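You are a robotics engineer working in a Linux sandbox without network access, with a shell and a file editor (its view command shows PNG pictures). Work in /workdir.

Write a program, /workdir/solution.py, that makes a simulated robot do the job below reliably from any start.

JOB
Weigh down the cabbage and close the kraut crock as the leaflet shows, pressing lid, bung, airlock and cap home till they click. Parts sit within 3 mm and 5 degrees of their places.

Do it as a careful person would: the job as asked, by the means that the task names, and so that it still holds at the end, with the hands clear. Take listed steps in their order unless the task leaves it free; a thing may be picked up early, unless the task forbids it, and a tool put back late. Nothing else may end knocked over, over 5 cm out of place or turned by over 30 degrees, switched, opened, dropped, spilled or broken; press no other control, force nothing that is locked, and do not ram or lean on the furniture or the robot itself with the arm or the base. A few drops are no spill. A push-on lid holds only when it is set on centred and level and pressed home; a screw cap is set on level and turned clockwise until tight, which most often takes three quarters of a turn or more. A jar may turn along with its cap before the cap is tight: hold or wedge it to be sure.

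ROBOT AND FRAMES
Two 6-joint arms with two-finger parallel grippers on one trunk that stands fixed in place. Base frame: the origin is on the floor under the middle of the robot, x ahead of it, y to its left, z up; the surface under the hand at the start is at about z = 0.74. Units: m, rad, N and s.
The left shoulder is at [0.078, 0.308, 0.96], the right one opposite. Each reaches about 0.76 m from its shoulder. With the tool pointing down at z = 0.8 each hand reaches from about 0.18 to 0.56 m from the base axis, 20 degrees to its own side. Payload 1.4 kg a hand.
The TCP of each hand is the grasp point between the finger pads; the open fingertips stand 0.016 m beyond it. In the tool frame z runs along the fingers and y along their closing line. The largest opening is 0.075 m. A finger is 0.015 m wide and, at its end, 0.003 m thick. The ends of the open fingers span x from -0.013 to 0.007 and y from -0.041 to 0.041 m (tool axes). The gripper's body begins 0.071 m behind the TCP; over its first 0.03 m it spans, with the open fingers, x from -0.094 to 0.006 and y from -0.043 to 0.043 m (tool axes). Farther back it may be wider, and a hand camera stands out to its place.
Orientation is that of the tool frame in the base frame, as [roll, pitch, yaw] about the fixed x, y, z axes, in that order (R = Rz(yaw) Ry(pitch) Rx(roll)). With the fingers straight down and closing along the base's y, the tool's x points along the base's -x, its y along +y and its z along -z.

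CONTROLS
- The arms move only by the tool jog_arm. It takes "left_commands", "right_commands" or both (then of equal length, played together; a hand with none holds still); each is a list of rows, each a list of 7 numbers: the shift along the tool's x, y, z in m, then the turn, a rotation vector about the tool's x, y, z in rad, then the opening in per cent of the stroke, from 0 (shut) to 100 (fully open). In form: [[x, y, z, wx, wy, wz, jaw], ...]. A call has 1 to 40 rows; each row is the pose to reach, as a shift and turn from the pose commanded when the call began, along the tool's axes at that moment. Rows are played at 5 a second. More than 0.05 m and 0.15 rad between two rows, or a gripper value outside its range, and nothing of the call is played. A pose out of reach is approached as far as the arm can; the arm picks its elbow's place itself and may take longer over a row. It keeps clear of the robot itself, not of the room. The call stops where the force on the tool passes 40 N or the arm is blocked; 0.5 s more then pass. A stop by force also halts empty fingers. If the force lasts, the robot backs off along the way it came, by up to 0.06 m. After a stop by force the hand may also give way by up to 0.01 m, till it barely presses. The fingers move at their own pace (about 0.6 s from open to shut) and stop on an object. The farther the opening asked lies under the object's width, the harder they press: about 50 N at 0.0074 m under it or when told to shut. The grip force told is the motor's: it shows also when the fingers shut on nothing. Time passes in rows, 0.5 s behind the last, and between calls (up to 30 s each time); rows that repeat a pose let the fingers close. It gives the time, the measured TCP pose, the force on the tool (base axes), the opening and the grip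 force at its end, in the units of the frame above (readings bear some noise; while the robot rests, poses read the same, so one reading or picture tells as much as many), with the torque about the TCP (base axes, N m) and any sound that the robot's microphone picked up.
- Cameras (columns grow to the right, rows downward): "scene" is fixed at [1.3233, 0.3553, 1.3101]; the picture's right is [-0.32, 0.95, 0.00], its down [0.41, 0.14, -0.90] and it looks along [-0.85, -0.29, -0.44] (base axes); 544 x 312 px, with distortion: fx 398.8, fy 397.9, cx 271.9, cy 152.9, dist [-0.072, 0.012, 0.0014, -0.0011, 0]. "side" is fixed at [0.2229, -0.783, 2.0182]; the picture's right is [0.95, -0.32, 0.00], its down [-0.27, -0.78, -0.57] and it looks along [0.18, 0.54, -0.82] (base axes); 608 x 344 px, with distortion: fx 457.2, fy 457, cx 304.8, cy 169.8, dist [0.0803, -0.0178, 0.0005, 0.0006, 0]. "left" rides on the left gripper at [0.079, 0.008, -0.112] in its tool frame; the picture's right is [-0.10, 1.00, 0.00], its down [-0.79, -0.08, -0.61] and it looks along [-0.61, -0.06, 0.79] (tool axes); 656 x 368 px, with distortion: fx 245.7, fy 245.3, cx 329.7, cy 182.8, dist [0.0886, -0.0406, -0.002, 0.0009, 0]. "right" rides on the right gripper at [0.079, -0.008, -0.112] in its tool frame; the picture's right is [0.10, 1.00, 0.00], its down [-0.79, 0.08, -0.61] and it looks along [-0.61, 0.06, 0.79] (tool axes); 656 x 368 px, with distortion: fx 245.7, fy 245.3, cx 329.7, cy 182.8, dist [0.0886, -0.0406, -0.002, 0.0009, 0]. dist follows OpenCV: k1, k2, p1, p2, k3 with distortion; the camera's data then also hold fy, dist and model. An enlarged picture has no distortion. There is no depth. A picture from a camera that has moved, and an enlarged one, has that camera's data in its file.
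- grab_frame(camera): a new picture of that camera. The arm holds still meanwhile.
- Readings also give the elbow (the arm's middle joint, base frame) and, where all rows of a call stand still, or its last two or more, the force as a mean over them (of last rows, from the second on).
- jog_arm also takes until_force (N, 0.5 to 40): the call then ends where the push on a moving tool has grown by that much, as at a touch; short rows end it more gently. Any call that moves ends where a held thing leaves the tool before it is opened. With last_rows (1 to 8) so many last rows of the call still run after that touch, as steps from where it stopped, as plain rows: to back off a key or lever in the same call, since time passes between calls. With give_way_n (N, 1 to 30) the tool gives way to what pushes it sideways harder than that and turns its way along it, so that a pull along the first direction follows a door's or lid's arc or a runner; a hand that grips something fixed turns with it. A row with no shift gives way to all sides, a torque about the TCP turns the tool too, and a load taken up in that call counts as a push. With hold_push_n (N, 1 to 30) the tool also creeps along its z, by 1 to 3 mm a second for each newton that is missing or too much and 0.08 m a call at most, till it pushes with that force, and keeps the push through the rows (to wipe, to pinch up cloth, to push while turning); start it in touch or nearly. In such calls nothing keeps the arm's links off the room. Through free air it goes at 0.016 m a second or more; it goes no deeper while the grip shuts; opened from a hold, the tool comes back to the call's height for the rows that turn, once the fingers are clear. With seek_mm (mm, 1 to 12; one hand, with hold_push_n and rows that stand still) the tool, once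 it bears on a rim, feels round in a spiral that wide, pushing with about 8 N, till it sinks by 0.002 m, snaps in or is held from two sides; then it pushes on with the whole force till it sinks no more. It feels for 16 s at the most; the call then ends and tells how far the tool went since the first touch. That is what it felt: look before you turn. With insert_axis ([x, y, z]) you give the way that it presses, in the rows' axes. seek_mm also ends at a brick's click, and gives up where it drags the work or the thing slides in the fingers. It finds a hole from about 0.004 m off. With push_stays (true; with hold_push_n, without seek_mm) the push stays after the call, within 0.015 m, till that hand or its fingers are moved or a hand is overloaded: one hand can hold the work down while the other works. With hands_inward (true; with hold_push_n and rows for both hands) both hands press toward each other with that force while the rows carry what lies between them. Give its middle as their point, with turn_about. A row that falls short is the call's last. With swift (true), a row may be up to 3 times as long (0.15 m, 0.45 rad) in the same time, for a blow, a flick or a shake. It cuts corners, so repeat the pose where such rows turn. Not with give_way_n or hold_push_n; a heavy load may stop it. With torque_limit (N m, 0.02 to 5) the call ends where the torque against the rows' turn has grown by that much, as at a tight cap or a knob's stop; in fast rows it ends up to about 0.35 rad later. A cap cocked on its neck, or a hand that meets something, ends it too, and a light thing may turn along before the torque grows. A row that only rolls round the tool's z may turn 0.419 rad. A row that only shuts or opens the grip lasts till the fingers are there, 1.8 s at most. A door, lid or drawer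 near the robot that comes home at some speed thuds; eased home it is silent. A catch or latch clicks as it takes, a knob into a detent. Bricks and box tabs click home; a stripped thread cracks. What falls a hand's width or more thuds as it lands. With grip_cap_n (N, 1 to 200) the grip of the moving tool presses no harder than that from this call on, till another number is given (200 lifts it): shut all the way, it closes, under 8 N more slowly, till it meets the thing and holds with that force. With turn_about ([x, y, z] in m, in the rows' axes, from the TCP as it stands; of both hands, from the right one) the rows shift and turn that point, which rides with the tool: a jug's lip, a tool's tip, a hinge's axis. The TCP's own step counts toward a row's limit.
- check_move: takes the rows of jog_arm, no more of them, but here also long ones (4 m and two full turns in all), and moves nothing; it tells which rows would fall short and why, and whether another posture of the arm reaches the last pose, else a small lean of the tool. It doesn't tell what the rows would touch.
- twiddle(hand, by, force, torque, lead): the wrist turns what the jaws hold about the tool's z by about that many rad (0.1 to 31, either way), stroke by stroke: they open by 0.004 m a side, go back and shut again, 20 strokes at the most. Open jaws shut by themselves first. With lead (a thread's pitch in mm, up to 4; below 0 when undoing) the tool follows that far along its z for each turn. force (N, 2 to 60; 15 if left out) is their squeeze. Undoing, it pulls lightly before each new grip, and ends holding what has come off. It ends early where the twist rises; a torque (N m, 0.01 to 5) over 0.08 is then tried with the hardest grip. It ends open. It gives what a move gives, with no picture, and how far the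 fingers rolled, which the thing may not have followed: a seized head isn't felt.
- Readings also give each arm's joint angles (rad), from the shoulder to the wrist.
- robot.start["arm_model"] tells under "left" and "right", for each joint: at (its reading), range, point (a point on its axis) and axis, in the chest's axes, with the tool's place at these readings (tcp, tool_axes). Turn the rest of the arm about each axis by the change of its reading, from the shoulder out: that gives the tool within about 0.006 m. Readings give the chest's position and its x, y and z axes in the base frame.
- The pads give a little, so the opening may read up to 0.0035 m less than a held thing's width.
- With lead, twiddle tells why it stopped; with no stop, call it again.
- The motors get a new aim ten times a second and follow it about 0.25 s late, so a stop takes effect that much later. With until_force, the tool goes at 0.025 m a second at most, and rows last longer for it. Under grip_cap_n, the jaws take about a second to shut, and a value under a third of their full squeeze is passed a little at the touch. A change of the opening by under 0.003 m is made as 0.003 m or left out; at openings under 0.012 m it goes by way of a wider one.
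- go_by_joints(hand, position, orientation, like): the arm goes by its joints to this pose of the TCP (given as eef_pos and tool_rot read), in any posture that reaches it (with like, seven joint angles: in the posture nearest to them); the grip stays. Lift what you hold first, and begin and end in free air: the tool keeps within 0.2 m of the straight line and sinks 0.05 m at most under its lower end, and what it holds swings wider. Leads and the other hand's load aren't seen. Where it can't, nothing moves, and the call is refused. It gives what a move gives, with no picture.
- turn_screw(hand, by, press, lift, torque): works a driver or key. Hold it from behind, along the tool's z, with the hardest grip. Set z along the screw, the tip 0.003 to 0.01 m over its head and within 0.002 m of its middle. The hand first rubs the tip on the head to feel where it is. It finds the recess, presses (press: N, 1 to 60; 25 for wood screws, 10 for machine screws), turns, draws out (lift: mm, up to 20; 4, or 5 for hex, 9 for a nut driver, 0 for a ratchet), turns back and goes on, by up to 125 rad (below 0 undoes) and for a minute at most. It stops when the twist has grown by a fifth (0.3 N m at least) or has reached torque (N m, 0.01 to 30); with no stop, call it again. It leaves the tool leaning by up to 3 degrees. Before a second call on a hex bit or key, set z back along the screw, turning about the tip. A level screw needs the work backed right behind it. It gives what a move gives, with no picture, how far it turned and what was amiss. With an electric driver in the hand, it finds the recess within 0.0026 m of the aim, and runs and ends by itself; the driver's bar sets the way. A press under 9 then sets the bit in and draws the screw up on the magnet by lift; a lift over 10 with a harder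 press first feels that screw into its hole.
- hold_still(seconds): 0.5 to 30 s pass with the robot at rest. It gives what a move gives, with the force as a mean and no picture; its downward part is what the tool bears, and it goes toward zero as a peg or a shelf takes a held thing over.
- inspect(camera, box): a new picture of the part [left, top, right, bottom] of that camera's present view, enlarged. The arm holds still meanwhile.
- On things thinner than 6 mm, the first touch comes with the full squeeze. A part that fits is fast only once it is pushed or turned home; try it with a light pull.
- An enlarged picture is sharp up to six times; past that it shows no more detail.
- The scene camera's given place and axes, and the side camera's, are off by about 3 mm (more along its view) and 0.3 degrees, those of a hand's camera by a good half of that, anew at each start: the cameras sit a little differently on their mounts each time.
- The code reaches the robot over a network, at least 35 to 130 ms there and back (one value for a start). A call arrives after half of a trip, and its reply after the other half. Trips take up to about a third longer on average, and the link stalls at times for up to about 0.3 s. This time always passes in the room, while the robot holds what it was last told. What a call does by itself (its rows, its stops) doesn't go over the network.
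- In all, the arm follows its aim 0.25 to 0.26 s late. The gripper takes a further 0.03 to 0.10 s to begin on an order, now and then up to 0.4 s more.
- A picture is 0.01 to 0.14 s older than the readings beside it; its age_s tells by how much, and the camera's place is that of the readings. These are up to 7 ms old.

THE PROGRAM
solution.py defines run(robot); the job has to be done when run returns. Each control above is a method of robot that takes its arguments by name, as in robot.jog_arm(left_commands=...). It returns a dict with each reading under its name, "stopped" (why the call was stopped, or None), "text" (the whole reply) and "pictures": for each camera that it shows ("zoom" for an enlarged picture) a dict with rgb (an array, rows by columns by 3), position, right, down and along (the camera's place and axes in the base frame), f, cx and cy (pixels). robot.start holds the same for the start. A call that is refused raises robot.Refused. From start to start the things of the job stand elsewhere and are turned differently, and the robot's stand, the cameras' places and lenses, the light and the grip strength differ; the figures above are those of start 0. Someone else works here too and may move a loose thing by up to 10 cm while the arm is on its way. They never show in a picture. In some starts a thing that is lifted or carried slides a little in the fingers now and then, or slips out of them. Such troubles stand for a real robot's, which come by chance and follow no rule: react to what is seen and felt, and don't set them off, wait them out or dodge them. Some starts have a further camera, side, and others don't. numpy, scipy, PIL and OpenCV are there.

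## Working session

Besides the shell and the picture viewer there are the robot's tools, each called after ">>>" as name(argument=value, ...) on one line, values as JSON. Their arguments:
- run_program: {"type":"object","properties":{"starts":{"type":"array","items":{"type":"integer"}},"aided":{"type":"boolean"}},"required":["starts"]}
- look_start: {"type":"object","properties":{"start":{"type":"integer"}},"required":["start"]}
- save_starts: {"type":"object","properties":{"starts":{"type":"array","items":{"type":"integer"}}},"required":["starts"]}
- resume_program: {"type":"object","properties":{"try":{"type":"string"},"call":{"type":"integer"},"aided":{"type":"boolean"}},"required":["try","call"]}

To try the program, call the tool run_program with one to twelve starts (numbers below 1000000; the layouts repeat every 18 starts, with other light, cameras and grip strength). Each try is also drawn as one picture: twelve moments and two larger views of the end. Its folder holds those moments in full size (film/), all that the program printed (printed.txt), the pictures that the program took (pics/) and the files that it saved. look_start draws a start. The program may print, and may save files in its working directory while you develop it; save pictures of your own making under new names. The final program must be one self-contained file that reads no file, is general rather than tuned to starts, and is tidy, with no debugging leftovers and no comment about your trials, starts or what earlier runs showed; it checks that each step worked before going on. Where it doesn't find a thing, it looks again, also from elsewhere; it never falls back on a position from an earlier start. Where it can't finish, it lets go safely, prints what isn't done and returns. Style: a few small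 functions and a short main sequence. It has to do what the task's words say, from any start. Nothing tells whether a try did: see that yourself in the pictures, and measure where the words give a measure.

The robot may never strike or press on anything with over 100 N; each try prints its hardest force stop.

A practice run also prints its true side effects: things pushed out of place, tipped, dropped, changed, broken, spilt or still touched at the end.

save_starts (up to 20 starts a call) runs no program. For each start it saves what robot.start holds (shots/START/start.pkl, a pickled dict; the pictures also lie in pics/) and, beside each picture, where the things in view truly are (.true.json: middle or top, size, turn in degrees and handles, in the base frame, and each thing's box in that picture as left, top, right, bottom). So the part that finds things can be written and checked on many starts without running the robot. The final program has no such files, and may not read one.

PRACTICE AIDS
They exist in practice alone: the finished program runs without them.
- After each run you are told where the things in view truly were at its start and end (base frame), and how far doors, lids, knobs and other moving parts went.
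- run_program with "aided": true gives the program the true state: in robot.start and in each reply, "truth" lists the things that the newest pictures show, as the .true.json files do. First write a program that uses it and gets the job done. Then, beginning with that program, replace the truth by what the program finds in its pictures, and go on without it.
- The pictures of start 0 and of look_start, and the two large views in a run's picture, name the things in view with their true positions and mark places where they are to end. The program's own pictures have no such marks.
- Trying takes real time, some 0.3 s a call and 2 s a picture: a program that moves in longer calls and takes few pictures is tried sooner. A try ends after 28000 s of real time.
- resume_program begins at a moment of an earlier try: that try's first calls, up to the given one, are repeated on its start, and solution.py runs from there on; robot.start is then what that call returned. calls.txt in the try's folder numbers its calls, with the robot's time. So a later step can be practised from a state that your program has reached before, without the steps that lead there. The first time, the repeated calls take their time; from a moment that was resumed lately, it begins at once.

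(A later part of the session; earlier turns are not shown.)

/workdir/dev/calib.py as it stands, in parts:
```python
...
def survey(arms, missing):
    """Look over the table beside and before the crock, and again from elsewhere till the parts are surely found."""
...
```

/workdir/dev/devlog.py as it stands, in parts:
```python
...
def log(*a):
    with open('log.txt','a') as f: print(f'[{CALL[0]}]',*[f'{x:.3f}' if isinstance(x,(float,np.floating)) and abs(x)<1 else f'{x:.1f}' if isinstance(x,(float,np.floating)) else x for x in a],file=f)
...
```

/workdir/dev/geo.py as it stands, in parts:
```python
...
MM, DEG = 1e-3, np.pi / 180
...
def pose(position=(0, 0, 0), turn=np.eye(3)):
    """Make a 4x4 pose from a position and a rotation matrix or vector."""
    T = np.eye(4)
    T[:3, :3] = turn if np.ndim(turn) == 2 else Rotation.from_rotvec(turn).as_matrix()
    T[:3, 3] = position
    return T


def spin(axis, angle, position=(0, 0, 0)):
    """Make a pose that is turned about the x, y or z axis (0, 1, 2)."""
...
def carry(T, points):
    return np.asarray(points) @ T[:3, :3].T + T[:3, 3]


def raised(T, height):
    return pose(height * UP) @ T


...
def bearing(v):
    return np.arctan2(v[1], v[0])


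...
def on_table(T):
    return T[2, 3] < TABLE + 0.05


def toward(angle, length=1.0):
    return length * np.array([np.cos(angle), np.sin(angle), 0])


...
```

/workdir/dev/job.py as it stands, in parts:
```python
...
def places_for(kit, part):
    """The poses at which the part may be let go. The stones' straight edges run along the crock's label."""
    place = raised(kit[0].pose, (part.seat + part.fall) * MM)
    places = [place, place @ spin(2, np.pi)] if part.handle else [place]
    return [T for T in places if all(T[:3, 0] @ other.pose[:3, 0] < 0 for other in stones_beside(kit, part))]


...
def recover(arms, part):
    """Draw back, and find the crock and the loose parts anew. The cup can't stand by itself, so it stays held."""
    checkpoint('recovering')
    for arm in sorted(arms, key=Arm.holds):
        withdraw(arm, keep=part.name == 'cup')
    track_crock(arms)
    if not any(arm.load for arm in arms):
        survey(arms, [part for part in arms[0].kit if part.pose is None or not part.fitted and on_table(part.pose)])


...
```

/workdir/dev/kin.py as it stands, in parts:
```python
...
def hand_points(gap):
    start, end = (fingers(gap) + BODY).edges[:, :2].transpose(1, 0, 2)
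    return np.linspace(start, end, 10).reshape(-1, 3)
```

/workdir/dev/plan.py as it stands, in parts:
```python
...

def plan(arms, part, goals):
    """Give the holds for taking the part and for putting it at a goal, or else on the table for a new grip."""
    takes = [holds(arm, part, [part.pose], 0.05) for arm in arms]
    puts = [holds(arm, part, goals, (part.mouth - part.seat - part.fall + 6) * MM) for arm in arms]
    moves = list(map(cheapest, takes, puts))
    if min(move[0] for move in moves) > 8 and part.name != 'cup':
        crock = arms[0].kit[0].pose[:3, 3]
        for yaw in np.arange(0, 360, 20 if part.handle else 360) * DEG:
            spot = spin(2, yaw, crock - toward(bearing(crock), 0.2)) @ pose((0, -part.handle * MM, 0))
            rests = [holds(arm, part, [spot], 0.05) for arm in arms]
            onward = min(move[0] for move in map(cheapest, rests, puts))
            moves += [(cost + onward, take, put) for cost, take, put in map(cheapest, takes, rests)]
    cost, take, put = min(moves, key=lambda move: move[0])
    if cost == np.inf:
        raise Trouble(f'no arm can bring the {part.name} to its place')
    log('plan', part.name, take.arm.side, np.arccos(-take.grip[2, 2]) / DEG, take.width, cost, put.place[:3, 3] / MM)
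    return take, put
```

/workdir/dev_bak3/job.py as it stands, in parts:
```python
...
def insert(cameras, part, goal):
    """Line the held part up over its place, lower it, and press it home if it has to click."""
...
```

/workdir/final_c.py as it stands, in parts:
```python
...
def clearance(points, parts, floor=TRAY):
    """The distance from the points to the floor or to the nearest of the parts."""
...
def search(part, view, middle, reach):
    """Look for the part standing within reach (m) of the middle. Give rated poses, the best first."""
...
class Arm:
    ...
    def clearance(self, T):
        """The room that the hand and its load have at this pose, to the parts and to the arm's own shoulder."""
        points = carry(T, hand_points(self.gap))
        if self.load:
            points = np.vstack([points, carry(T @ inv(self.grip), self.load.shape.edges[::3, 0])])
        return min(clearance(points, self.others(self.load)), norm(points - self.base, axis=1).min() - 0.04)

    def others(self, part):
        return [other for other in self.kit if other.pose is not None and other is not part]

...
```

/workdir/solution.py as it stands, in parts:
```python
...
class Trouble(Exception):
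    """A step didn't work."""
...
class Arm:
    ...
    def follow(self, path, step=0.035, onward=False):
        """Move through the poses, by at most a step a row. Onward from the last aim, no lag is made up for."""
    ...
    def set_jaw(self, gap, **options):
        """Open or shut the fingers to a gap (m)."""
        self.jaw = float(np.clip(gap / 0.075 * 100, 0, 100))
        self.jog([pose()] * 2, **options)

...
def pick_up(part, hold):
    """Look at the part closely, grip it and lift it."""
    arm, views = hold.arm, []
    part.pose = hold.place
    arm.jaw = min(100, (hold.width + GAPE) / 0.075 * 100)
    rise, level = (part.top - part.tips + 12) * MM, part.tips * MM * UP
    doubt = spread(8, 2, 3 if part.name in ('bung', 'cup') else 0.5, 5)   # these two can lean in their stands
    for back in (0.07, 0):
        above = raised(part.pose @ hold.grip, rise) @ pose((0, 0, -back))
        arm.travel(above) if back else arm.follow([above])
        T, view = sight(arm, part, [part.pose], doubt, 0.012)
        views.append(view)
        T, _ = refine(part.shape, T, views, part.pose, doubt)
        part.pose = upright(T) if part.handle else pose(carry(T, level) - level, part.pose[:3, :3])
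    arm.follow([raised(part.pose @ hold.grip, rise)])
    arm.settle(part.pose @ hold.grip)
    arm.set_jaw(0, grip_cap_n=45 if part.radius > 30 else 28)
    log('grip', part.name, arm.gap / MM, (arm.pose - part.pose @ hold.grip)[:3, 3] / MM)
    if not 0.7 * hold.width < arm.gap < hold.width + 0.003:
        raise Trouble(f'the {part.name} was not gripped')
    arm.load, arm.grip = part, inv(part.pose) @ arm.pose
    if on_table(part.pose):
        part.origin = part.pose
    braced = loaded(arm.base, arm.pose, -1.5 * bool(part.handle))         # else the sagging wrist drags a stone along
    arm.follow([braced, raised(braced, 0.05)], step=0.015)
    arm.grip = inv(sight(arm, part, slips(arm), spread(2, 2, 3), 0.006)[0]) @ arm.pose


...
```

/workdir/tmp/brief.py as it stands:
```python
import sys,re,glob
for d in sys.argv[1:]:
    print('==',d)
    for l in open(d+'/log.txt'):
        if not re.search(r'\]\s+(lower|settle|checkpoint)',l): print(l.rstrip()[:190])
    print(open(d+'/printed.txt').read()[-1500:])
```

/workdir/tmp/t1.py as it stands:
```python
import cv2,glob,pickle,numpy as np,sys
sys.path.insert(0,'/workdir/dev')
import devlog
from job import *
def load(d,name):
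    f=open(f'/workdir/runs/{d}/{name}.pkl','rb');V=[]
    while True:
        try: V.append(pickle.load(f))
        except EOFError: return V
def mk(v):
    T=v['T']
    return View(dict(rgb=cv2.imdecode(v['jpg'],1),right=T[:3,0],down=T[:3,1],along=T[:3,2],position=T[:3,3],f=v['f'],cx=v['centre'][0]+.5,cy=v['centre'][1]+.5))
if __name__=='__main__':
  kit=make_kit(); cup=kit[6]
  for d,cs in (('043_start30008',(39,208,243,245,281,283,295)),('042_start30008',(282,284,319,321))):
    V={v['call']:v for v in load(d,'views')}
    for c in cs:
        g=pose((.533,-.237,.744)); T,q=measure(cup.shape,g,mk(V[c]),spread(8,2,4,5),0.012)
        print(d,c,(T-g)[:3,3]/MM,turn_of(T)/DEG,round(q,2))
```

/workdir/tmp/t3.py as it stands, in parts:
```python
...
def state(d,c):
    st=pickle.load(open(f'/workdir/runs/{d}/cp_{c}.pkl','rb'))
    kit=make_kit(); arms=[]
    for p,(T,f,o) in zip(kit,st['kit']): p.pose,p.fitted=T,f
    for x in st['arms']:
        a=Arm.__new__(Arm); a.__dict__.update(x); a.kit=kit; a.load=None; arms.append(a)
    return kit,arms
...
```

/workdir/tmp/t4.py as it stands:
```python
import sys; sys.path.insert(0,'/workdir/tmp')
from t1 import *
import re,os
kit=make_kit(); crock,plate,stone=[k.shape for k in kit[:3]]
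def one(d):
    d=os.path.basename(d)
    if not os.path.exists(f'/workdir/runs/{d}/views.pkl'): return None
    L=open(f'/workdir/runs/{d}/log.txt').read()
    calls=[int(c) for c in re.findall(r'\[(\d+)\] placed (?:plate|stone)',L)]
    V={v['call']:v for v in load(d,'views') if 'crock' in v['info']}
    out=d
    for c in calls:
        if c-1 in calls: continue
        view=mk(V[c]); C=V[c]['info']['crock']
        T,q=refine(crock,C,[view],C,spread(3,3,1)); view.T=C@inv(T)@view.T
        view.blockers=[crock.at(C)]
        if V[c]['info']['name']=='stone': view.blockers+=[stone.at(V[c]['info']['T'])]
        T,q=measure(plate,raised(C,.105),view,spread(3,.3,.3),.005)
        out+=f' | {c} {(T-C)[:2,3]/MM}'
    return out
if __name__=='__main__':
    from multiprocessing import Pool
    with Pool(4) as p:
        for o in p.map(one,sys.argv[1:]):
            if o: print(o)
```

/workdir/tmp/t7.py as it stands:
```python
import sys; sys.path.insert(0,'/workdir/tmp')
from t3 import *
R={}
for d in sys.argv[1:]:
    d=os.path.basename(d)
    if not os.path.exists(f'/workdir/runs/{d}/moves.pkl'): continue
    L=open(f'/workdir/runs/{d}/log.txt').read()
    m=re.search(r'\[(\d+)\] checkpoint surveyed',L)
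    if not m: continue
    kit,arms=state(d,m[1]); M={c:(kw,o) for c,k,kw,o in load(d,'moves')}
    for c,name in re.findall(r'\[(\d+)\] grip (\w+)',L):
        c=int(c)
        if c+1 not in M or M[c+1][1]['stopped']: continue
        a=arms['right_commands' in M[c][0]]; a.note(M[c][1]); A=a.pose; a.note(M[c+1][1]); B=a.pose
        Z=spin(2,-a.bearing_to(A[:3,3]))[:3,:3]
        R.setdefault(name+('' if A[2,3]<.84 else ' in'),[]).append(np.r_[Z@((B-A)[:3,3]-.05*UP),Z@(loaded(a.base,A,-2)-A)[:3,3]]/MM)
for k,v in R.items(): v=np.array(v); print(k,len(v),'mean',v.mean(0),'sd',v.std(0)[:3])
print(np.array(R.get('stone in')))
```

>>> run_program(starts=[40030,20033,40016,40026,20030,40019])

```text
start 40030: the program ran to its end; ended at 315 s after 259 calls; force stops 0; side effects: none; picture: runs/047_start40030/film.png
truly, at the start (base frame, m): kraut crock middle [0.56, 0.047, 0.82], turned -103.0 degrees; brine plate middle [0.675, 0.265, 0.762], turned -90.0 degrees; stone weight middle [0.52, 0.351, 0.761], turned 0.0 degrees; stone weight middle [0.52, 0.241, 0.761], turned 0.0 degrees; airlock bell middle [0.535, -0.34, 0.767], turned -87.0 degrees; crock lid middle [0.662, -0.24, 0.762], turned 103.0 degrees; bung middle [0.529, -0.201, 0.758], turned -87.0 degrees; airlock cup middle [0.522, -0.271, 0.783], turned -87.0 degrees; dust cap middle [0.583, -0.393, 0.752], turned -87.0 degrees; crock weights tray middle [0.605, 0.305, 0.747], turned -90.0 degrees
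truly, at the end (base frame, m): kraut crock middle [0.56, 0.047, 0.82], turned -103.0 degrees; brine plate middle [0.56, 0.046, 0.863], turned -114.0 degrees; stone weight middle [0.59, 0.04, 0.866], turned -102.0 degrees; stone weight middle [0.53, 0.053, 0.866], turned 77.0 degrees; airlock bell middle [0.535, -0.34, 0.767], turned -87.0 degrees; crock lid middle [0.662, -0.24, 0.762], turned 103.0 degrees; bung middle [0.529, -0.201, 0.758], turned -87.0 degrees; airlock cup middle [0.522, -0.271, 0.783], turned -87.0 degrees; dust cap middle [0.583, -0.393, 0.752], turned -87.0 degrees
Stopped, as test ends. Not fitted: lid, bung, cup, bell, cap

start 20033: the program ran to its end; ended at 688 s after 341 calls; force stops 0; side effects: none; picture: runs/047_start20033/film.png
truly, at the start (base frame, m): kraut crock middle [0.554, -0.057, 0.82], turned 103.0 degrees; brine plate middle [0.629, 0.173, 0.762], turned -89.0 degrees; stone weight middle [0.474, 0.257, 0.761], turned 1.0 degrees; stone weight middle [0.475, 0.147, 0.761], turned 1.0 degrees; airlock bell middle [0.536, -0.387, 0.767], turned 144.0 degrees; crock lid middle [0.639, -0.311, 0.762], turned -88.0 degrees; bung middle [0.506, -0.251, 0.758], turned -88.0 degrees; airlock cup middle [0.499, -0.321, 0.783], turned -88.0 degrees; dust cap middle [0.559, -0.444, 0.752], turned -88.0 degrees; airlock parts tray middle [0.575, -0.343, 0.751], turned -88.0 degrees; crock weights tray middle [0.559, 0.212, 0.747], turned -89.0 degrees
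truly, at the end (base frame, m): kraut crock middle [0.554, -0.057, 0.82], turned 103.0 degrees; brine plate middle [0.553, -0.056, 0.863], turned -114.0 degrees; stone weight middle [0.584, -0.05, 0.866], turned -80.0 degrees; stone weight middle [0.311, -0.06, 0.757], turned -59.0 degrees; airlock bell middle [0.536, -0.387, 0.767], turned 144.0 degrees; crock lid middle [0.639, -0.311, 0.762], turned -88.0 degrees; bung middle [0.506, -0.251, 0.758], turned -88.0 degrees; airlock cup middle [0.499, -0.321, 0.783], turned -88.0 degrees; dust cap middle [0.559, -0.444, 0.752], turned -88.0 degrees; folded blue t-shirt middle [0.599, 0.676, 0.789], turned 90.0 degrees; airlock parts tray middle [0.575, -0.343, 0.751], turned -88.0 degrees
Looking again, as the right arm stopped in row 6 (right hand): the held thing left the tool; the commanded pose is now the measured one.
Looking again, as the stone is not where it should be.
Looking again, as not found: stone.
Looking again, as not found: stone.
Looking again, as not found: stone.
Stopped, as the stone would not go to its place. Not fitted: stone, stone, lid, bung, cup, bell, cap

start 40016: the program ran to its end; ended at 363 s after 269 calls; force stops 0; side effects: none; picture: runs/047_start40016/film.png
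truly, at the start (base frame, m): kraut crock middle [0.556, 0.025, 0.82], turned 87.0 degrees; brine plate middle [0.675, 0.315, 0.762], turned -90.0 degrees; stone weight middle [0.52, 0.401, 0.761], turned 0.0 degrees; stone weight middle [0.52, 0.291, 0.761], turned 0.0 degrees; airlock bell middle [0.54, -0.3, 0.767], turned -90.0 degrees; crock lid middle [0.67, -0.225, 0.762], turned -90.0 degrees; bung middle [0.54, -0.16, 0.758], turned -90.0 degrees; airlock cup middle [0.53, -0.23, 0.783], turned -90.0 degrees; dust cap middle [0.585, -0.355, 0.752], turned -90.0 degrees; crock weights tray middle [0.605, 0.355, 0.747], turned -90.0 degrees
truly, at the end (base frame, m): kraut crock middle [0.556, 0.025, 0.82], turned 87.0 degrees; brine plate middle [0.556, 0.024, 0.863], turned -120.0 degrees; stone weight middle [0.586, 0.023, 0.866], turned -93.0 degrees; stone weight middle [0.525, 0.026, 0.866], turned 87.0 degrees; airlock bell middle [0.54, -0.3, 0.767], turned -90.0 degrees; crock lid middle [0.67, -0.225, 0.762], turned -90.0 degrees; bung middle [0.54, -0.16, 0.758], turned -90.0 degrees; airlock cup middle [0.53, -0.23, 0.783], turned -90.0 degrees; dust cap middle [0.585, -0.355, 0.752], turned -90.0 degrees
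Looking again, as the left arm stopped in row 6 (left hand): the held thing left the tool; the commanded pose is now the measured one.
Stopped, as test ends. Not fitted: lid, bung, cup, bell, cap

start 40026: the program ran to its end; ended at 361 s after 270 calls; force stops 0; side effects: none; picture: runs/047_start40026/film.png
truly, at the start (base frame, m): kraut crock middle [0.523, -0.034, 0.82], turned -112.0 degrees; brine plate middle [0.675, 0.265, 0.762], turned -90.0 degrees; stone weight middle [0.52, 0.351, 0.761], turned 0.0 degrees; stone weight middle [0.52, 0.241, 0.761], turned 0.0 degrees; airlock bell middle [0.54, -0.35, 0.767], turned -90.0 degrees; crock lid middle [0.67, -0.275, 0.762], turned -90.0 degrees; bung middle [0.54, -0.21, 0.758], turned -90.0 degrees; airlock cup middle [0.53, -0.28, 0.783], turned -90.0 degrees; dust cap middle [0.585, -0.405, 0.752], turned -90.0 degrees; crock weights tray middle [0.605, 0.305, 0.747], turned -90.0 degrees
truly, at the end (base frame, m): kraut crock middle [0.523, -0.034, 0.82], turned -112.0 degrees; brine plate middle [0.525, -0.034, 0.863], turned -121.0 degrees; stone weight middle [0.551, -0.047, 0.866], turned -114.0 degrees; stone weight middle [0.495, -0.021, 0.866], turned 67.0 degrees; airlock bell middle [0.54, -0.35, 0.767], turned -90.0 degrees; crock lid middle [0.67, -0.275, 0.762], turned -90.0 degrees; bung middle [0.54, -0.21, 0.758], turned -90.0 degrees; airlock cup middle [0.53, -0.28, 0.783], turned -90.0 degrees; dust cap middle [0.585, -0.405, 0.752], turned -90.0 degrees
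Stopped, as test ends. Not fitted: lid, bung, cup, bell, cap

start 20030: the program ran to its end; ended at 359 s after 293 calls; force stops 0; side effects: none; picture: runs/047_start20030/film.png
truly, at the start (base frame, m): kraut crock middle [0.608, 0.06, 0.82], turned 44.0 degrees; brine plate middle [0.675, 0.315, 0.762], turned -90.0 degrees; stone weight middle [0.52, 0.401, 0.761], turned 0.0 degrees; stone weight middle [0.52, 0.291, 0.761], turned 0.0 degrees; airlock bell middle [0.54, -0.3, 0.767], turned -90.0 degrees; crock lid middle [0.67, -0.225, 0.762], turned -90.0 degrees; bung middle [0.54, -0.16, 0.758], turned -90.0 degrees; airlock cup middle [0.53, -0.23, 0.783], turned -90.0 degrees; dust cap middle [0.585, -0.355, 0.752], turned -90.0 degrees; crock weights tray middle [0.605, 0.355, 0.747], turned -90.0 degrees
truly, at the end (base frame, m): kraut crock middle [0.608, 0.06, 0.82], turned 44.0 degrees; brine plate middle [0.61, 0.061, 0.863], turned -115.0 degrees; stone weight middle [0.629, 0.037, 0.866], turned -135.0 degrees; stone weight middle [0.587, 0.082, 0.866], turned 44.0 degrees; airlock bell middle [0.54, -0.3, 0.767], turned -90.0 degrees; crock lid middle [0.67, -0.225, 0.762], turned -90.0 degrees; bung middle [0.54, -0.16, 0.758], turned -90.0 degrees; airlock cup middle [0.53, -0.23, 0.783], turned -90.0 degrees; dust cap middle [0.585, -0.355, 0.752], turned -90.0 degrees
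Stopped, as test ends. Not fitted: lid, bung, cup, bell, cap

start 40019: the program ran to its end; ended at 307 s after 233 calls; force stops 0; side effects: none; picture: runs/047_start40019/film.png
truly, at the start (base frame, m): kraut crock middle [0.542, -0.011, 0.82], turned 180.0 degrees; brine plate middle [0.584, 0.215, 0.762], turned -95.0 degrees; stone weight middle [0.437, 0.315, 0.761], turned -5.0 degrees; stone weight middle [0.427, 0.205, 0.761], turned -5.0 degrees; airlock bell middle [0.49, -0.35, 0.767], turned -90.0 degrees; crock lid middle [0.62, -0.275, 0.762], turned -90.0 degrees; bung middle [0.49, -0.21, 0.758], turned -90.0 degrees; airlock cup middle [0.48, -0.28, 0.783], turned -90.0 degrees; dust cap middle [0.535, -0.405, 0.752], turned -90.0 degrees; crock weights tray middle [0.518, 0.261, 0.747], turned -95.0 degrees
truly, at the end (base frame, m): kraut crock middle [0.542, -0.011, 0.82], turned 180.0 degrees; brine plate middle [0.543, -0.012, 0.863], turned -119.0 degrees; stone weight middle [0.542, -0.043, 0.866], turned 180.0 degrees; stone weight middle [0.542, 0.02, 0.866], turned 0.0 degrees; airlock bell middle [0.49, -0.35, 0.767], turned -90.0 degrees; crock lid middle [0.62, -0.275, 0.762], turned -90.0 degrees; bung middle [0.49, -0.21, 0.758], turned -90.0 degrees; airlock cup middle [0.48, -0.28, 0.783], turned -90.0 degrees; dust cap middle [0.535, -0.405, 0.752], turned -90.0 degrees; crock weights tray middle [0.518, 0.261, 0.747], turned -95.0 degrees; airlock parts tray middle [0.555, -0.305, 0.751], turned -90.0 degrees; folded blue t-shirt middle [0.549, 0.726, 0.789], turned 90.0 degrees
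Stopped, as test ends. Not fitted: lid, bung, cup, bell, cap
```

```bash
cd /workdir && python3 tmp/t4.py runs/047*; python3 tmp/t7.py runs/047* | head -4; python3 tmp/brief.py runs/047_start20033 | sed -n '/placed plate/,$p' | grep -vE "socket| part " | cut -c1-170 | head -70
```

```text
047_start20030 | 95 [0.6 0.1] | 150 [0.4 0. ] | 194 [1.4 1. ] | 233 [0.8 1.3] | 289 [0.8 1.1]
047_start20033 | 85 [-0.7  0.4] | 338 [-0.7  0.6]
047_start40016 | 76 [0.  0.7] | 115 [-0.1  0.8] | 163 [-0.1  0.8] | 201 [-0.1 -0.5] | 265 [ 0.3 -0.8]
047_start40019 | 80 [0.7 0.4] | 120 [0.7 0.7] | 161 [ 0.6 -0.4] | 229 [ 0.3 -0.7]
047_start40026 | 96 [ 1.8 -0.8] | 137 [ 1.8 -0.8] | 181 [ 1.7 -0.9] | 224 [ 1.8 -0.8] | 266 [ 1.8 -0.9]
047_start40030 | 90 [ 0.6 -0.3] | 133 [ 0.7 -0.4] | 173 [ 0.6 -1. ] | 216 [ 0.5 -0.9] | 255 [ 0.4 -1. ]
plate 6 mean [-1.4  0.2 -4.   7.7  0.   7.8] sd [0.6 0.4 1. ]
stone 14 mean [ 0.4  0.1 -1.4  2.8  0.2  3.2] sd [0.5 0.8 0.6]
stone in 9 mean [ 0.1  0.1 -1.9  6.1  0.5  7.4] sd [0.4 0.6 1.4]
[[ 0.8  1.  -3.5  6.7 -0.4  9.6]
[85] placed plate [-0.6 -0.1 -0. ] [0. 0. 0.]
[85] plan stone left 10.0 0.012 8.8 [325.3 -54.2 740.2]
[87] sight stone [ 0.1 -0.2 -0.8] [-0.3  0.1  0.1] 0.791 0.022
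[89] sight stone [0.  1.1 0.4] [-0.3  0.1  0.1] 0.806 0.024
[92] grip stone 11.6 [-0.2 -1.1  0.1]
[94] sight stone [ 0.  -1.6  0.5] [-0.5  0.5 -0.1] 0.771 0.031
[107] plan stone right 45.0 0.040 6.2 [553.2 -58.6 849.2]
[110] sight stone [ 0.2  1.1 -0.8] [-0.3  0.1 -0.8] 0.597 0.199
[112] sight stone [-0.6  0.3  0.2] [-0.1  0.1  0.4] 0.712 0.240
[118] grip stone 39.4 [1.  0.3 0.7]
[119] TROUBLE the right arm stopped in row 6 (right hand): the held thing left the tool; the commanded pose is now the measured one
[135] spot [554.1 -56.9 739.6] 0.767 0.872 0.111
[136] crock shift [ 1.   1.6 -0.2]
[138] survey stone 0.79 [475.4 117.3 740.7]
[140] survey stone 0.79 [475.4 117.3 740.7] lid 0.72 [ 639.2 -313.2  742.4] bung 0.78 [ 504.9 -254.5  743.9] cup 0.57 [ 501.  -324.4  742.6] bell 0.83 [ 536.7 -390.3  744
[142] survey stone 0.79 [475.4 117.3 740.7] stone 0.77 [330.9 -54.5 739.7] lid 0.72 [ 639.2 -313.2  742.4] bung 0.78 [ 504.9 -254.5  743.9] cup 0.57 [ 501.  -324.4  742.6
[142] plan stone left 10.0 0.012 9.0 [325.3 -54.2 740.2]
[145] sight stone [-0.5  0.9  0.9] [-0.4  0.1 -0.1] 0.805 0.020
[147] sight stone [0.2 0.2 0.6] [-0.3  0.1 -0.1] 0.790 0.021
[151] grip stone 11.6 [ 0.4 -0.1 -0.5]
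[153] sight stone [ 0.1 -0.6  0.6] [-0.7 -0.  -0.1] 0.797 0.034
[159] plan stone right 45.0 0.040 6.2 [553.2 -58.6 849.2]
[162] sight stone [ 0.7  3.8 -0. ] [0.  0.1 2.1] 0.182 0.265
[162] TROUBLE the stone is not where it should be
[168] spot [554.2 -57.5 739.2] 0.757 0.883 0.112
[169] crock shift [ 1.   1.  -0.2]
[171] survey
[173] survey lid 0.72 [ 638.9 -312.3  742.4] bung 0.75 [ 504.  -253.9  743.9] cup 0.56 [ 500.7 -323.7  742.6] bell 0.85 [ 536.4 -389.5  743.9] cap 0.89 [ 559.7 -446.   74
[175] survey stone 0.65 [330.3 -55.4 741.3] lid 0.72 [ 638.9 -312.3  742.4] bung 0.75 [ 504.  -253.9  743.9] cup 0.56 [ 500.7 -323.7  742.6] bell 0.85 [ 536.4 -389.5  743
[177] survey stone 0.65 [330.3 -55.4 741.3] lid 0.72 [ 638.9 -312.3  742.4] bung 0.75 [ 504.  -253.9  743.9] cup 0.56 [ 500.7 -323.7  742.6] bell 0.85 [ 536.4 -389.5  743
[179] survey stone 0.65 [330.3 -55.4 741.3] lid 0.72 [ 638.9 -312.3  742.4] bung 0.75 [ 504.  -253.9  743.9] cup 0.56 [ 500.7 -323.7  742.6] bell 0.85 [ 536.4 -389.5  743
[181] survey stone 0.65 [330.3 -55.4 741.3] lid 0.72 [ 638.9 -312.3  742.4] bung 0.75 [ 504.  -253.9  743.9] cup 0.56 [ 500.7 -323.7  742.6] bell 0.85 [ 536.4 -389.5  743
[183] survey stone 0.65 [330.3 -55.4 741.3] lid 0.72 [ 638.9 -312.3  742.4] bung 0.75 [ 504.  -253.9  743.9] cup 0.56 [ 500.7 -323.7  742.6] bell 0.85 [ 536.4 -389.5  743
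[185] survey stone 0.65 [330.3 -55.4 741.3] lid 0.72 [ 638.9 -312.3  742.4] bung 0.75 [ 504.  -253.9  743.9] cup 0.56 [ 500.7 -323.7  742.6] bell 0.85 [ 536.4 -389.5  743
[187] survey stone 0.65 [330.3 -55.4 741.3] lid 0.72 [ 638.9 -312.3  742.4] bung 0.75 [ 504.  -253.9  743.9] cup 0.56 [ 500.7 -323.7  742.6] bell 0.85 [ 536.4 -389.5  743
[189] survey stone 0.65 [330.3 -55.4 741.3] lid 0.72 [ 638.9 -312.3  742.4] bung 0.75 [ 504.  -253.9  743.9] cup 0.56 [ 500.7 -323.7  742.6] bell 0.85 [ 536.4 -389.5  743
[191] survey stone 0.65 [330.3 -55.4 741.3] lid 0.72 [ 638.9 -312.3  742.4] bung 0.75 [ 504.  -253.9  743.9] cup 0.56 [ 500.7 -323.7  742.6] bell 0.85 [ 536.4 -389.5  743
[193] survey stone 0.65 [330.3 -55.4 741.3] lid 0.72 [ 638.9 -312.3  742.4] bung 0.75 [ 504.  -253.9  743.9] cup 0.56 [ 500.7 -323.7  742.6] bell 0.85 [ 536.4 -389.5  743
[193] TROUBLE not found: stone
[200] spot [554.6 -58.  739.2] 0.761 0.871 0.111
[201] crock shift [ 1.4  0.6 -0.2]
[203] survey
[205] survey lid 0.71 [ 638.9 -313.3  742.6] bung 0.74 [ 504.9 -254.5  743.8] cup 0.56 [ 500.6 -324.5  742.6] bell 0.84 [ 536.4 -390.3  744. ] cap 0.89 [ 559.4 -446.8  74
[207] survey stone 0.63 [329.6 -54.6 741.1] lid 0.71 [ 638.9 -313.3  742.6] bung 0.74 [ 504.9 -254.5  743.8] cup 0.56 [ 500.6 -324.5  742.6] bell 0.84 [ 536.4 -390.3  744
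[209] survey stone 0.63 [329.6 -54.6 741.1] lid 0.71 [ 638.9 -313.3  742.6] bung 0.74 [ 504.9 -254.5  743.8] cup 0.56 [ 500.6 -324.5  742.6] bell 0.84 [ 536.4 -390.3  744
[211] survey stone 0.63 [329.6 -54.6 741.1] lid 0.71 [ 638.9 -313.3  742.6] bung 0.74 [ 504.9 -254.5  743.8] cup 0.56 [ 500.6 -324.5  742.6] bell 0.84 [ 536.4 -390.3  744
[213] survey stone 0.63 [329.6 -54.6 741.1] lid 0.71 [ 638.9 -313.3  742.6] bung 0.74 [ 504.9 -254.5  743.8] cup 0.56 [ 500.6 -324.5  742.6] bell 0.84 [ 536.4 -390.3  744
[215] survey stone 0.63 [329.6 -54.6 741.1] lid 0.71 [ 638.9 -313.3  742.6] bung 0.74 [ 504.9 -254.5  743.8] cup 0.56 [ 500.6 -324.5  742.6] bell 0.84 [ 536.4 -390.3  744
[217] survey stone 0.63 [329.6 -54.6 741.1] lid 0.71 [ 638.9 -313.3  742.6] bung 0.74 [ 504.9 -254.5  743.8] cup 0.56 [ 500.6 -324.5  742.6] bell 0.84 [ 536.4 -390.3  744
[219] survey stone 0.63 [329.6 -54.6 741.1] lid 0.71 [ 638.9 -313.3  742.6] bung 0.74 [ 504.9 -254.5  743.8] cup 0.56 [ 500.6 -324.5  742.6] bell 0.84 [ 536.4 -390.3  744
[221] survey stone 0.63 [329.6 -54.6 741.1] lid 0.71 [ 638.9 -313.3  742.6] bung 0.74 [ 504.9 -254.5  743.8] cup 0.56 [ 500.6 -324.5  742.6] bell 0.84 [ 536.4 -390.3  744
[223] survey stone 0.63 [329.6 -54.6 741.1] lid 0.71 [ 638.9 -313.3  742.6] bung 0.74 [ 504.9 -254.5  743.8] cup 0.56 [ 500.6 -324.5  742.6] bell 0.84 [ 536.4 -390.3  744
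[225] survey stone 0.63 [329.6 -54.6 741.1] lid 0.71 [ 638.9 -313.3  742.6] bung 0.74 [ 504.9 -254.5  743.8] cup 0.56 [ 500.6 -324.5  742.6] bell 0.84 [ 536.4 -390.3  744
[225] TROUBLE not found: stone
[232] spot [554.5 -57.7 739.3] 0.761 0.869 0.114
[233] crock shift [ 1.4  0.8 -0.2]
[235] survey
[237] survey lid 0.71 [ 638.7 -312.9  742.6] bung 0.76 [ 504.6 -254.4  743.9] cup 0.56 [ 500.6 -324.2  742.7] bell 0.83 [ 536.4 -390.1  744. ] cap 0.91 [ 559.6 -446.8  74
[239] survey stone 0.64 [330.  -55.5 740.9] lid 0.71 [ 638.7 -312.9  742.6] bung 0.76 [ 504.6 -254.4  743.9] cup 0.56 [ 500.6 -324.2  742.7] bell 0.83 [ 536.4 -390.1  744
[241] survey stone 0.64 [330.  -55.5 740.9] lid 0.71 [ 638.7 -312.9  742.6] bung 0.76 [ 504.6 -254.4  743.9] cup 0.56 [ 500.6 -324.2  742.7] bell 0.83 [ 536.4 -390.1  744
[243] survey stone 0.64 [330.  -55.5 740.9] lid 0.71 [ 638.7 -312.9  742.6] bung 0.76 [ 504.6 -254.4  743.9] cup 0.56 [ 500.6 -324.2  742.7] bell 0.83 [ 536.4 -390.1  744
[245] survey stone 0.64 [330.  -55.5 740.9] lid 0.71 [ 638.7 -312.9  742.6] bung 0.76 [ 504.6 -254.4  743.9] cup 0.56 [ 500.6 -324.2  742.7] bell 0.83 [ 536.4 -390.1  744
[247] survey stone 0.64 [330.  -55.5 740.9] lid 0.71 [ 638.7 -312.9  742.6] bung 0.76 [ 504.6 -254.4  743.9] cup 0.56 [ 500.6 -324.2  742.7] bell 0.83 [ 536.4 -390.1  744
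[249] survey stone 0.64 [330.  -55.5 740.9] lid 0.71 [ 638.7 -312.9  742.6] bung 0.76 [ 504.6 -254.4  743.9] cup 0.56 [ 500.6 -324.2  742.7] bell 0.83 [ 536.4 -390.1  744
[251] survey stone 0.64 [330.  -55.5 740.9] lid 0.71 [ 638.7 -312.9  742.6] bung 0.76 [ 504.6 -254.4  743.9] cup 0.56 [ 500.6 -324.2  742.7] bell 0.83 [ 536.4 -390.1  744
[253] survey stone 0.64 [330.  -55.5 740.9] lid 0.71 [ 638.7 -312.9  742.6] bung 0.76 [ 504.6 -254.4  743.9] cup 0.56 [ 500.6 -324.2  742.7] bell 0.83 [ 536.4 -390.1  744
[255] survey stone 0.64 [330.  -55.5 740.9] lid 0.71 [ 638.7 -312.9  742.6] bung 0.76 [ 504.6 -254.4  743.9] cup 0.56 [ 500.6 -324.2  742.7] bell 0.83 [ 536.4 -390.1  744
[257] survey stone 0.64 [330.  -55.5 740.9] lid 0.71 [ 638.7 -312.9  742.6] bung 0.76 [ 504.6 -254.4  743.9] cup 0.56 [ 500.6 -324.2  742.7] bell 0.83 [ 536.4 -390.1  744
[257] TROUBLE not found: stone
[264] spot [554.  -57.5 739.1] 0.759 0.877 0.106
```

View /workdir/runs/047_start20033/film.png

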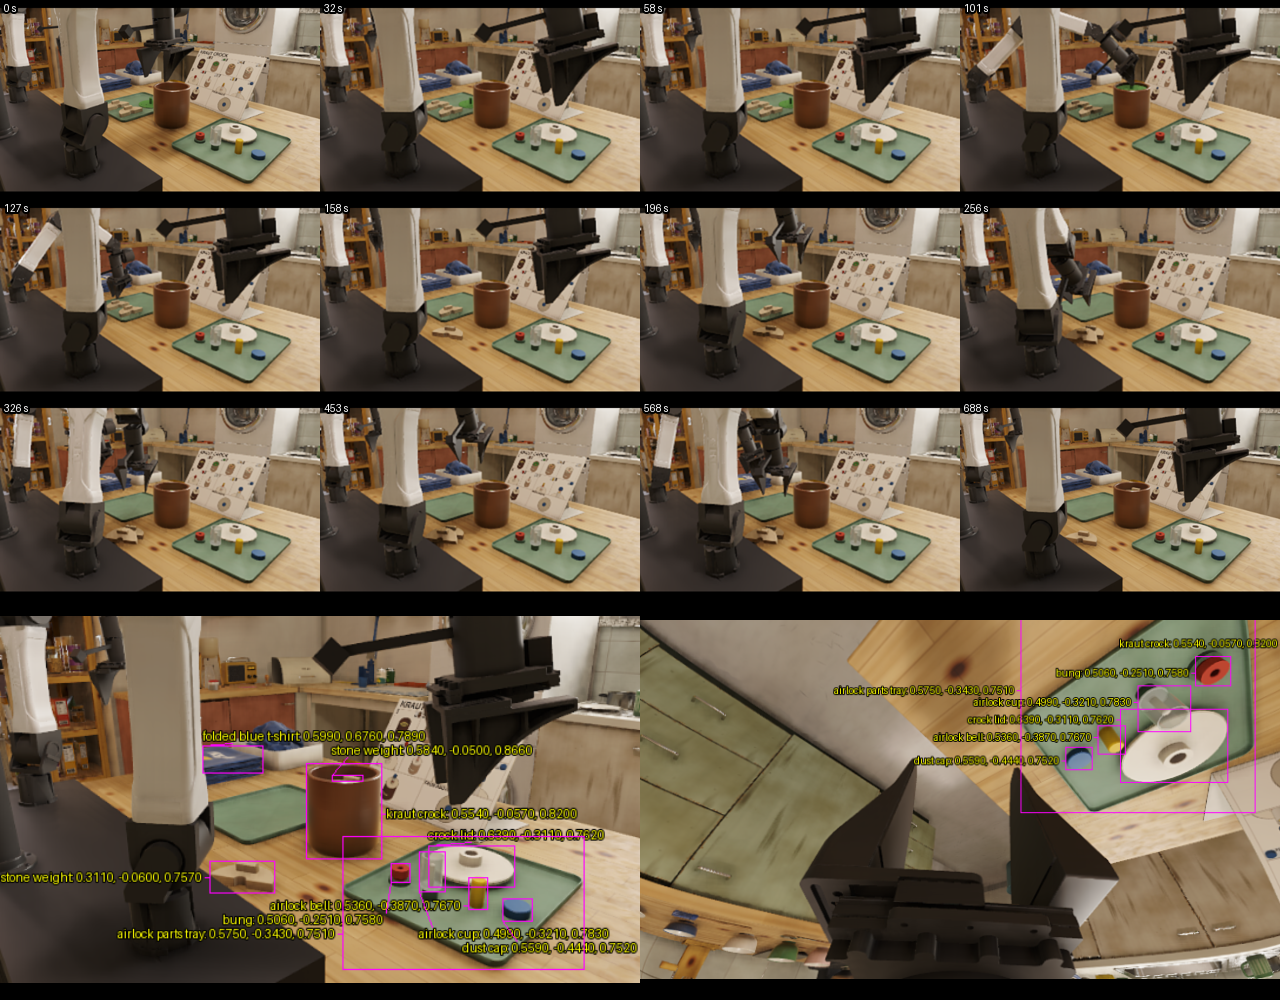

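```bash
cd /workdir && python3 - <<'E'
p='dev/job.py'; s=open(p).read()
old="""        survey(arms, [part for part in arms[0].kit if part.pose is None or not part.fitted and on_table(part.pose)])
"""
new="""        loose = [part for part in arms[0].kit if part.pose is None or not part.fitted and on_table(part.pose)]
        survey(arms, loose)
        stones = [part for part in loose if part.handle]              # one that was set aside keeps its turn
        for stone, T in zip(stones, sorted((stone.pose for stone in stones), key=lambda T: norm(T[:2, 3]))):
            stone.pose = T
"""
assert old in s; open(p,'w').write(s.replace(old,new))
p='dev/plan.py'; s=open(p).read()
old=s[s.index("        crock = arms[0].kit[0].pose[:3, 3]\n"):s.index("            rests = ")]
new="""        patch = free_patch(arms[0], part)
        for yaw in np.arange(0, 360, 20 if part.handle else 360) * DEG:
            spot = spin(2, yaw, patch) @ pose((0, -part.handle * MM, 0))
"""
s=s.replace(old,new)
s=s.replace("def plan(arms",'''def free_patch(arm, part):
    """A point on the table before the crock where the part has room."""
    crock = arm.kit[0].pose[:3, 3]
    return max((crock - toward(bearing(crock) + turn * DEG, 0.2) for turn in (0, 15, -15, 30, -30)),
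               key=lambda point: min(clearance(point[None], arm.others(part), 0), part.radius * MM + 0.03))


def plan(arms''')
open(p,'w').write(s)
E
python3 tmp/t3.py | sed -n '12p;15p;16p'; cat tmp/stress.py
```

```text
11  | lid r t55 q 45 8.9 c 5 | bung l t55 q  0 6.0 c24 | cup r t60 q  1 6.1 c25 | bell r t60 q  1 9.6 c27 | cap r t30 q  1 4.8 c99 | cap l t50 q  0 5.5 c99
14  | lid r t55 q 45 8.6 c 4 | bung l t55 q  2 6.0 c24 | cup r t60 q -0 6.1 c25 | bell r t60 q -0 9.2 c27 | cap r t30 q  0 4.7 c99 | cap l t50 q  2 5.8 c99
15  | lid r t45 q 25 7.5 c12 | bung l t55 q -0 5.7 c24 | cup r t60 q  3 5.8 c45 | bell r t60 q  2 6.2 c24 | cap r t25 q  1 4.7 c99 | cap l t45 q  0 5.4 c99
import sys
s=open('/workdir/solution.py').read()
s=s.replace('''        lag = (arm.held - place)[2, 3] - height
''','''        lag = (arm.held - place)[2, 3] - height
        if arm.load.tries == 1 and DROP[0] and arm.load.name == DROP[0] and not on_table(place) and (arm.held[2, 3] - TABLE) / MM - arm.load.seat < 16:
            DROP[0] = None; log('TEST DROP', arm.load.name)
            arm.set_jaw(arm.gap + 0.009); arm.follow([raised(arm.pose, 0.03)], step=0.015); arm.set_jaw(0)
            raise Trouble('test drop')
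''')
s=s.replace('''    robot = devlog.Counted(robot)
''',f'''    robot = devlog.Counted(robot)
    DROP[0] = {sys.argv[1]}[int(robot.start['left_eef_pos'][0] * 1e4) % 4]
''')
s+='\nDROP = [None]\n'
open('/workdir/solution.py','w').write(s)
```

```bash
cd /workdir && cat > tmp/t8.py <<'E'
import sys; sys.path.insert(0,'/workdir/tmp')
from t3 import *
for d in ('046_start40025','047_start20030','042_start30020','047_start20033'):
    L=open(f'/workdir/runs/{d}/log.txt').read()
    kit,arms=state(d,re.search(r'\[(\d+)\] checkpoint surveyed',L)[1])
    for p in kit[1:4]: p.pose,p.fitted=raised(kit[0].pose,p.seat*MM),True
    p=kit[4]; take,put=plan(arms,p,places_for(kit,p)); T=take.place@take.grip; rise=(p.top-p.tips+12)*MM
    P=hand_points(.066)
    for U in (T,raised(T,rise),raised(T,rise)@pose((0,0,-.035)),raised(T,rise)@pose((0,0,-.07))):
        best=min((clearance(carry(U,x[None]),[o],0)/MM,o.name,tuple(np.round(x/MM).astype(int).tolist())) for o in kit[5:] for x in P)
        print(d,f'{best[0]:.0f}',*best[1:],end=' | ')
    print()
E
python3 tmp/t8.py
```

```text
046_start40025 5 bung (92, -22, -100) | 046_start40025 16 bung (105, -22, -117) | 046_start40025 31 cup (8, -53, -53) | 046_start40025 38 cup (8, -44, -29) | 
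047_start20030 4 bung (92, -22, -100) | 047_start20030 14 bung (105, -22, -117) | 047_start20030 31 cup (8, -55, -58) | 047_start20030 37 cup (8, -46, -34) | 
042_start30020 7 bung (92, -22, -100) | 042_start30020 14 bung (103, -22, -114) | 042_start30020 31 cup (8, -55, -58) | 042_start30020 37 cup (8, -46, -34) | 
047_start20033 21 cup (72, -22, -100) | 047_start20033 21 cup (72, -22, -100) | 047_start20033 35 cup (87, -20, -100) | 047_start20033 46 cup (8, -39, -15) | 
```

```bash
cd /workdir && python3 build.py dev && python3 - <<'E'
s=open('/workdir/solution.py').read()
old="    arm.follow([braced, raised(braced, 0.05)], step=0.015)\n"
assert old in s
s=s.replace(old,"""    if part.pose[0, 3] < 0.44 and abs(part.pose[1, 3]) < 0.11 and id(part) not in DROP:
        DROP.append(id(part)); log('TEST DROP', part.name)
        arm.follow([braced, raised(braced, 0.012)], step=0.015); arm.set_jaw(arm.gap + 0.009); arm.follow([raised(arm.pose, 0.05)], step=0.015); arm.set_jaw(0)
        raise Trouble('test drop')
"""+old)
s+='\nDROP = []\n'
open('/workdir/solution.py','w').write(s)
E
```

```text
1232 lines
```

>>> run_program(starts=[20033,40029,40019,40025])

```text
start 20033: the program ran to its end; ended at 668 s after 445 calls; force stops 0; side effects: none; picture: runs/048_start20033/film.png
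truly, at the start (base frame, m): kraut crock middle [0.554, -0.057, 0.82], turned 103.0 degrees; brine plate middle [0.629, 0.173, 0.762], turned -89.0 degrees; stone weight middle [0.474, 0.257, 0.761], turned 1.0 degrees; stone weight middle [0.475, 0.147, 0.761], turned 1.0 degrees; airlock bell middle [0.536, -0.387, 0.767], turned 144.0 degrees; crock lid middle [0.639, -0.311, 0.762], turned -88.0 degrees; bung middle [0.506, -0.251, 0.758], turned -88.0 degrees; airlock cup middle [0.499, -0.321, 0.783], turned -88.0 degrees; dust cap middle [0.559, -0.444, 0.752], turned -88.0 degrees; airlock parts tray middle [0.575, -0.343, 0.751], turned -88.0 degrees; crock weights tray middle [0.559, 0.212, 0.747], turned -89.0 degrees
truly, at the end (base frame, m): kraut crock middle [0.554, -0.057, 0.82], turned 103.0 degrees; brine plate middle [0.554, -0.055, 0.863], turned -114.0 degrees; stone weight middle [0.582, -0.05, 0.866], turned -78.0 degrees; stone weight middle [0.523, -0.063, 0.866], turned 103.0 degrees; airlock bell middle [0.554, -0.058, 0.968], turned -175.0 degrees; crock lid middle [0.554, -0.057, 0.909], turned -40.0 degrees; bung middle [0.554, -0.057, 0.927], turned -68.0 degrees; airlock cup middle [0.554, -0.057, 0.958], turned -56.0 degrees; dust cap middle [0.554, -0.057, 0.994], turned -45.0 degrees; folded blue t-shirt middle [0.599, 0.676, 0.789], turned 90.0 degrees
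Looking again, as test drop.
Looking again, as test drop.
The crock is weighed down and closed.

start 40029: the program ran to its end; ended at 566 s after 379 calls; force stops 0; side effects: none; picture: runs/048_start40029/film.png
truly, at the start (base frame, m): kraut crock middle [0.561, 0.084, 0.82], turned 57.0 degrees; brine plate middle [0.675, 0.315, 0.762], turned -90.0 degrees; stone weight middle [0.52, 0.401, 0.761], turned 0.0 degrees; stone weight middle [0.52, 0.291, 0.761], turned 0.0 degrees; airlock bell middle [0.535, -0.324, 0.767], turned -123.0 degrees; crock lid middle [0.67, -0.225, 0.762], turned -90.0 degrees; bung middle [0.54, -0.16, 0.758], turned -90.0 degrees; airlock cup middle [0.53, -0.23, 0.783], turned -90.0 degrees; dust cap middle [0.585, -0.355, 0.752], turned -90.0 degrees
truly, at the end (base frame, m): kraut crock middle [0.561, 0.083, 0.82], turned 57.0 degrees; brine plate middle [0.56, 0.083, 0.863], turned -115.0 degrees; stone weight middle [0.586, 0.068, 0.866], turned -123.0 degrees; stone weight middle [0.535, 0.1, 0.866], turned 57.0 degrees; airlock bell middle [0.56, 0.084, 0.968], turned -81.0 degrees; crock lid middle [0.561, 0.083, 0.909], turned -29.0 degrees; bung middle [0.561, 0.084, 0.927], turned -69.0 degrees; airlock cup middle [0.561, 0.084, 0.958], turned -68.0 degrees; dust cap middle [0.561, 0.084, 0.994], turned -17.0 degrees
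Looking again, as test drop.
The crock is weighed down and closed.

start 40019: the program ran to its end; ended at 602 s after 404 calls; force stops 0; side effects: none; picture: runs/048_start40019/film.png
truly, at the start (base frame, m): kraut crock middle [0.542, -0.011, 0.82], turned 180.0 degrees; brine plate middle [0.584, 0.215, 0.762], turned -95.0 degrees; stone weight middle [0.437, 0.315, 0.761], turned -5.0 degrees; stone weight middle [0.427, 0.205, 0.761], turned -5.0 degrees; airlock bell middle [0.49, -0.35, 0.767], turned -90.0 degrees; crock lid middle [0.62, -0.275, 0.762], turned -90.0 degrees; bung middle [0.49, -0.21, 0.758], turned -90.0 degrees; airlock cup middle [0.48, -0.28, 0.783], turned -90.0 degrees; dust cap middle [0.535, -0.405, 0.752], turned -90.0 degrees; crock weights tray middle [0.518, 0.261, 0.747], turned -95.0 degrees
truly, at the end (base frame, m): kraut crock middle [0.542, -0.011, 0.82], turned 180.0 degrees; brine plate middle [0.542, -0.011, 0.863], turned -120.0 degrees; stone weight middle [0.541, -0.042, 0.866], turned 179.0 degrees; stone weight middle [0.541, 0.019, 0.866], turned 0.0 degrees; airlock bell middle [0.542, -0.011, 0.968], turned -49.0 degrees; crock lid middle [0.542, -0.011, 0.909], turned -32.0 degrees; bung middle [0.542, -0.011, 0.927], turned -63.0 degrees; airlock cup middle [0.542, -0.011, 0.958], turned -60.0 degrees; dust cap middle [0.543, -0.011, 0.994], turned -47.0 degrees; crock weights tray middle [0.518, 0.261, 0.747], turned -95.0 degrees; airlock parts tray middle [0.555, -0.305, 0.751], turned -90.0 degrees; folded blue t-shirt middle [0.549, 0.726, 0.789], turned 90.0 degrees
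Looking again, as test drop.
The crock is weighed down and closed.

start 40025: the program ran to its end; ended at 705 s after 456 calls; force stops 0; side effects: none; picture: runs/048_start40025/film.png
truly, at the start (base frame, m): kraut crock middle [0.588, 0.078, 0.82], turned -38.0 degrees; brine plate middle [0.675, 0.315, 0.762], turned -90.0 degrees; stone weight middle [0.52, 0.401, 0.761], turned 0.0 degrees; stone weight middle [0.52, 0.291, 0.761], turned 0.0 degrees; airlock bell middle [0.54, -0.3, 0.767], turned -90.0 degrees; crock lid middle [0.67, -0.225, 0.762], turned -90.0 degrees; bung middle [0.54, -0.16, 0.758], turned -90.0 degrees; airlock cup middle [0.53, -0.23, 0.783], turned -90.0 degrees; dust cap middle [0.585, -0.355, 0.752], turned -90.0 degrees; crock weights tray middle [0.605, 0.355, 0.747], turned -90.0 degrees
truly, at the end (base frame, m): kraut crock middle [0.588, 0.078, 0.82], turned -38.0 degrees; brine plate middle [0.589, 0.079, 0.863], turned -114.0 degrees; stone weight middle [0.57, 0.054, 0.866], turned 142.0 degrees; stone weight middle [0.606, 0.103, 0.866], turned -38.0 degrees; airlock bell middle [0.588, 0.079, 0.968], turned -55.0 degrees; crock lid middle [0.588, 0.078, 0.909], turned -11.0 degrees; bung middle [0.588, 0.078, 0.927], turned -71.0 degrees; airlock cup middle [0.588, 0.078, 0.958], turned -64.0 degrees; dust cap middle [0.588, 0.078, 0.994], turned -23.0 degrees
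Looking again, as test drop.
Looking again, as test drop.
The crock is weighed down and closed.
```

```bash
cd /workdir && python3 build.py final && awk 'length>120{print FILENAME": "FNR": "length}' solution.py; grep -nE "DROP|pickle|devlog|#dev|open\(|truth|test" solution.py; python3 -m pyflakes solution.py 2>&1 | head; python3 -c "import solution" && cp solution.py final_d.py && rm -rf dev_bak9 && cp -r dev dev_bak9; python3 -c "print([50004%18])"; df -h /workdir | tail -1
```

```text
1189 lines
python3.13: No module named pyflakes
[0]
/dev/vda        252G  6.1G   76G   8% /
```

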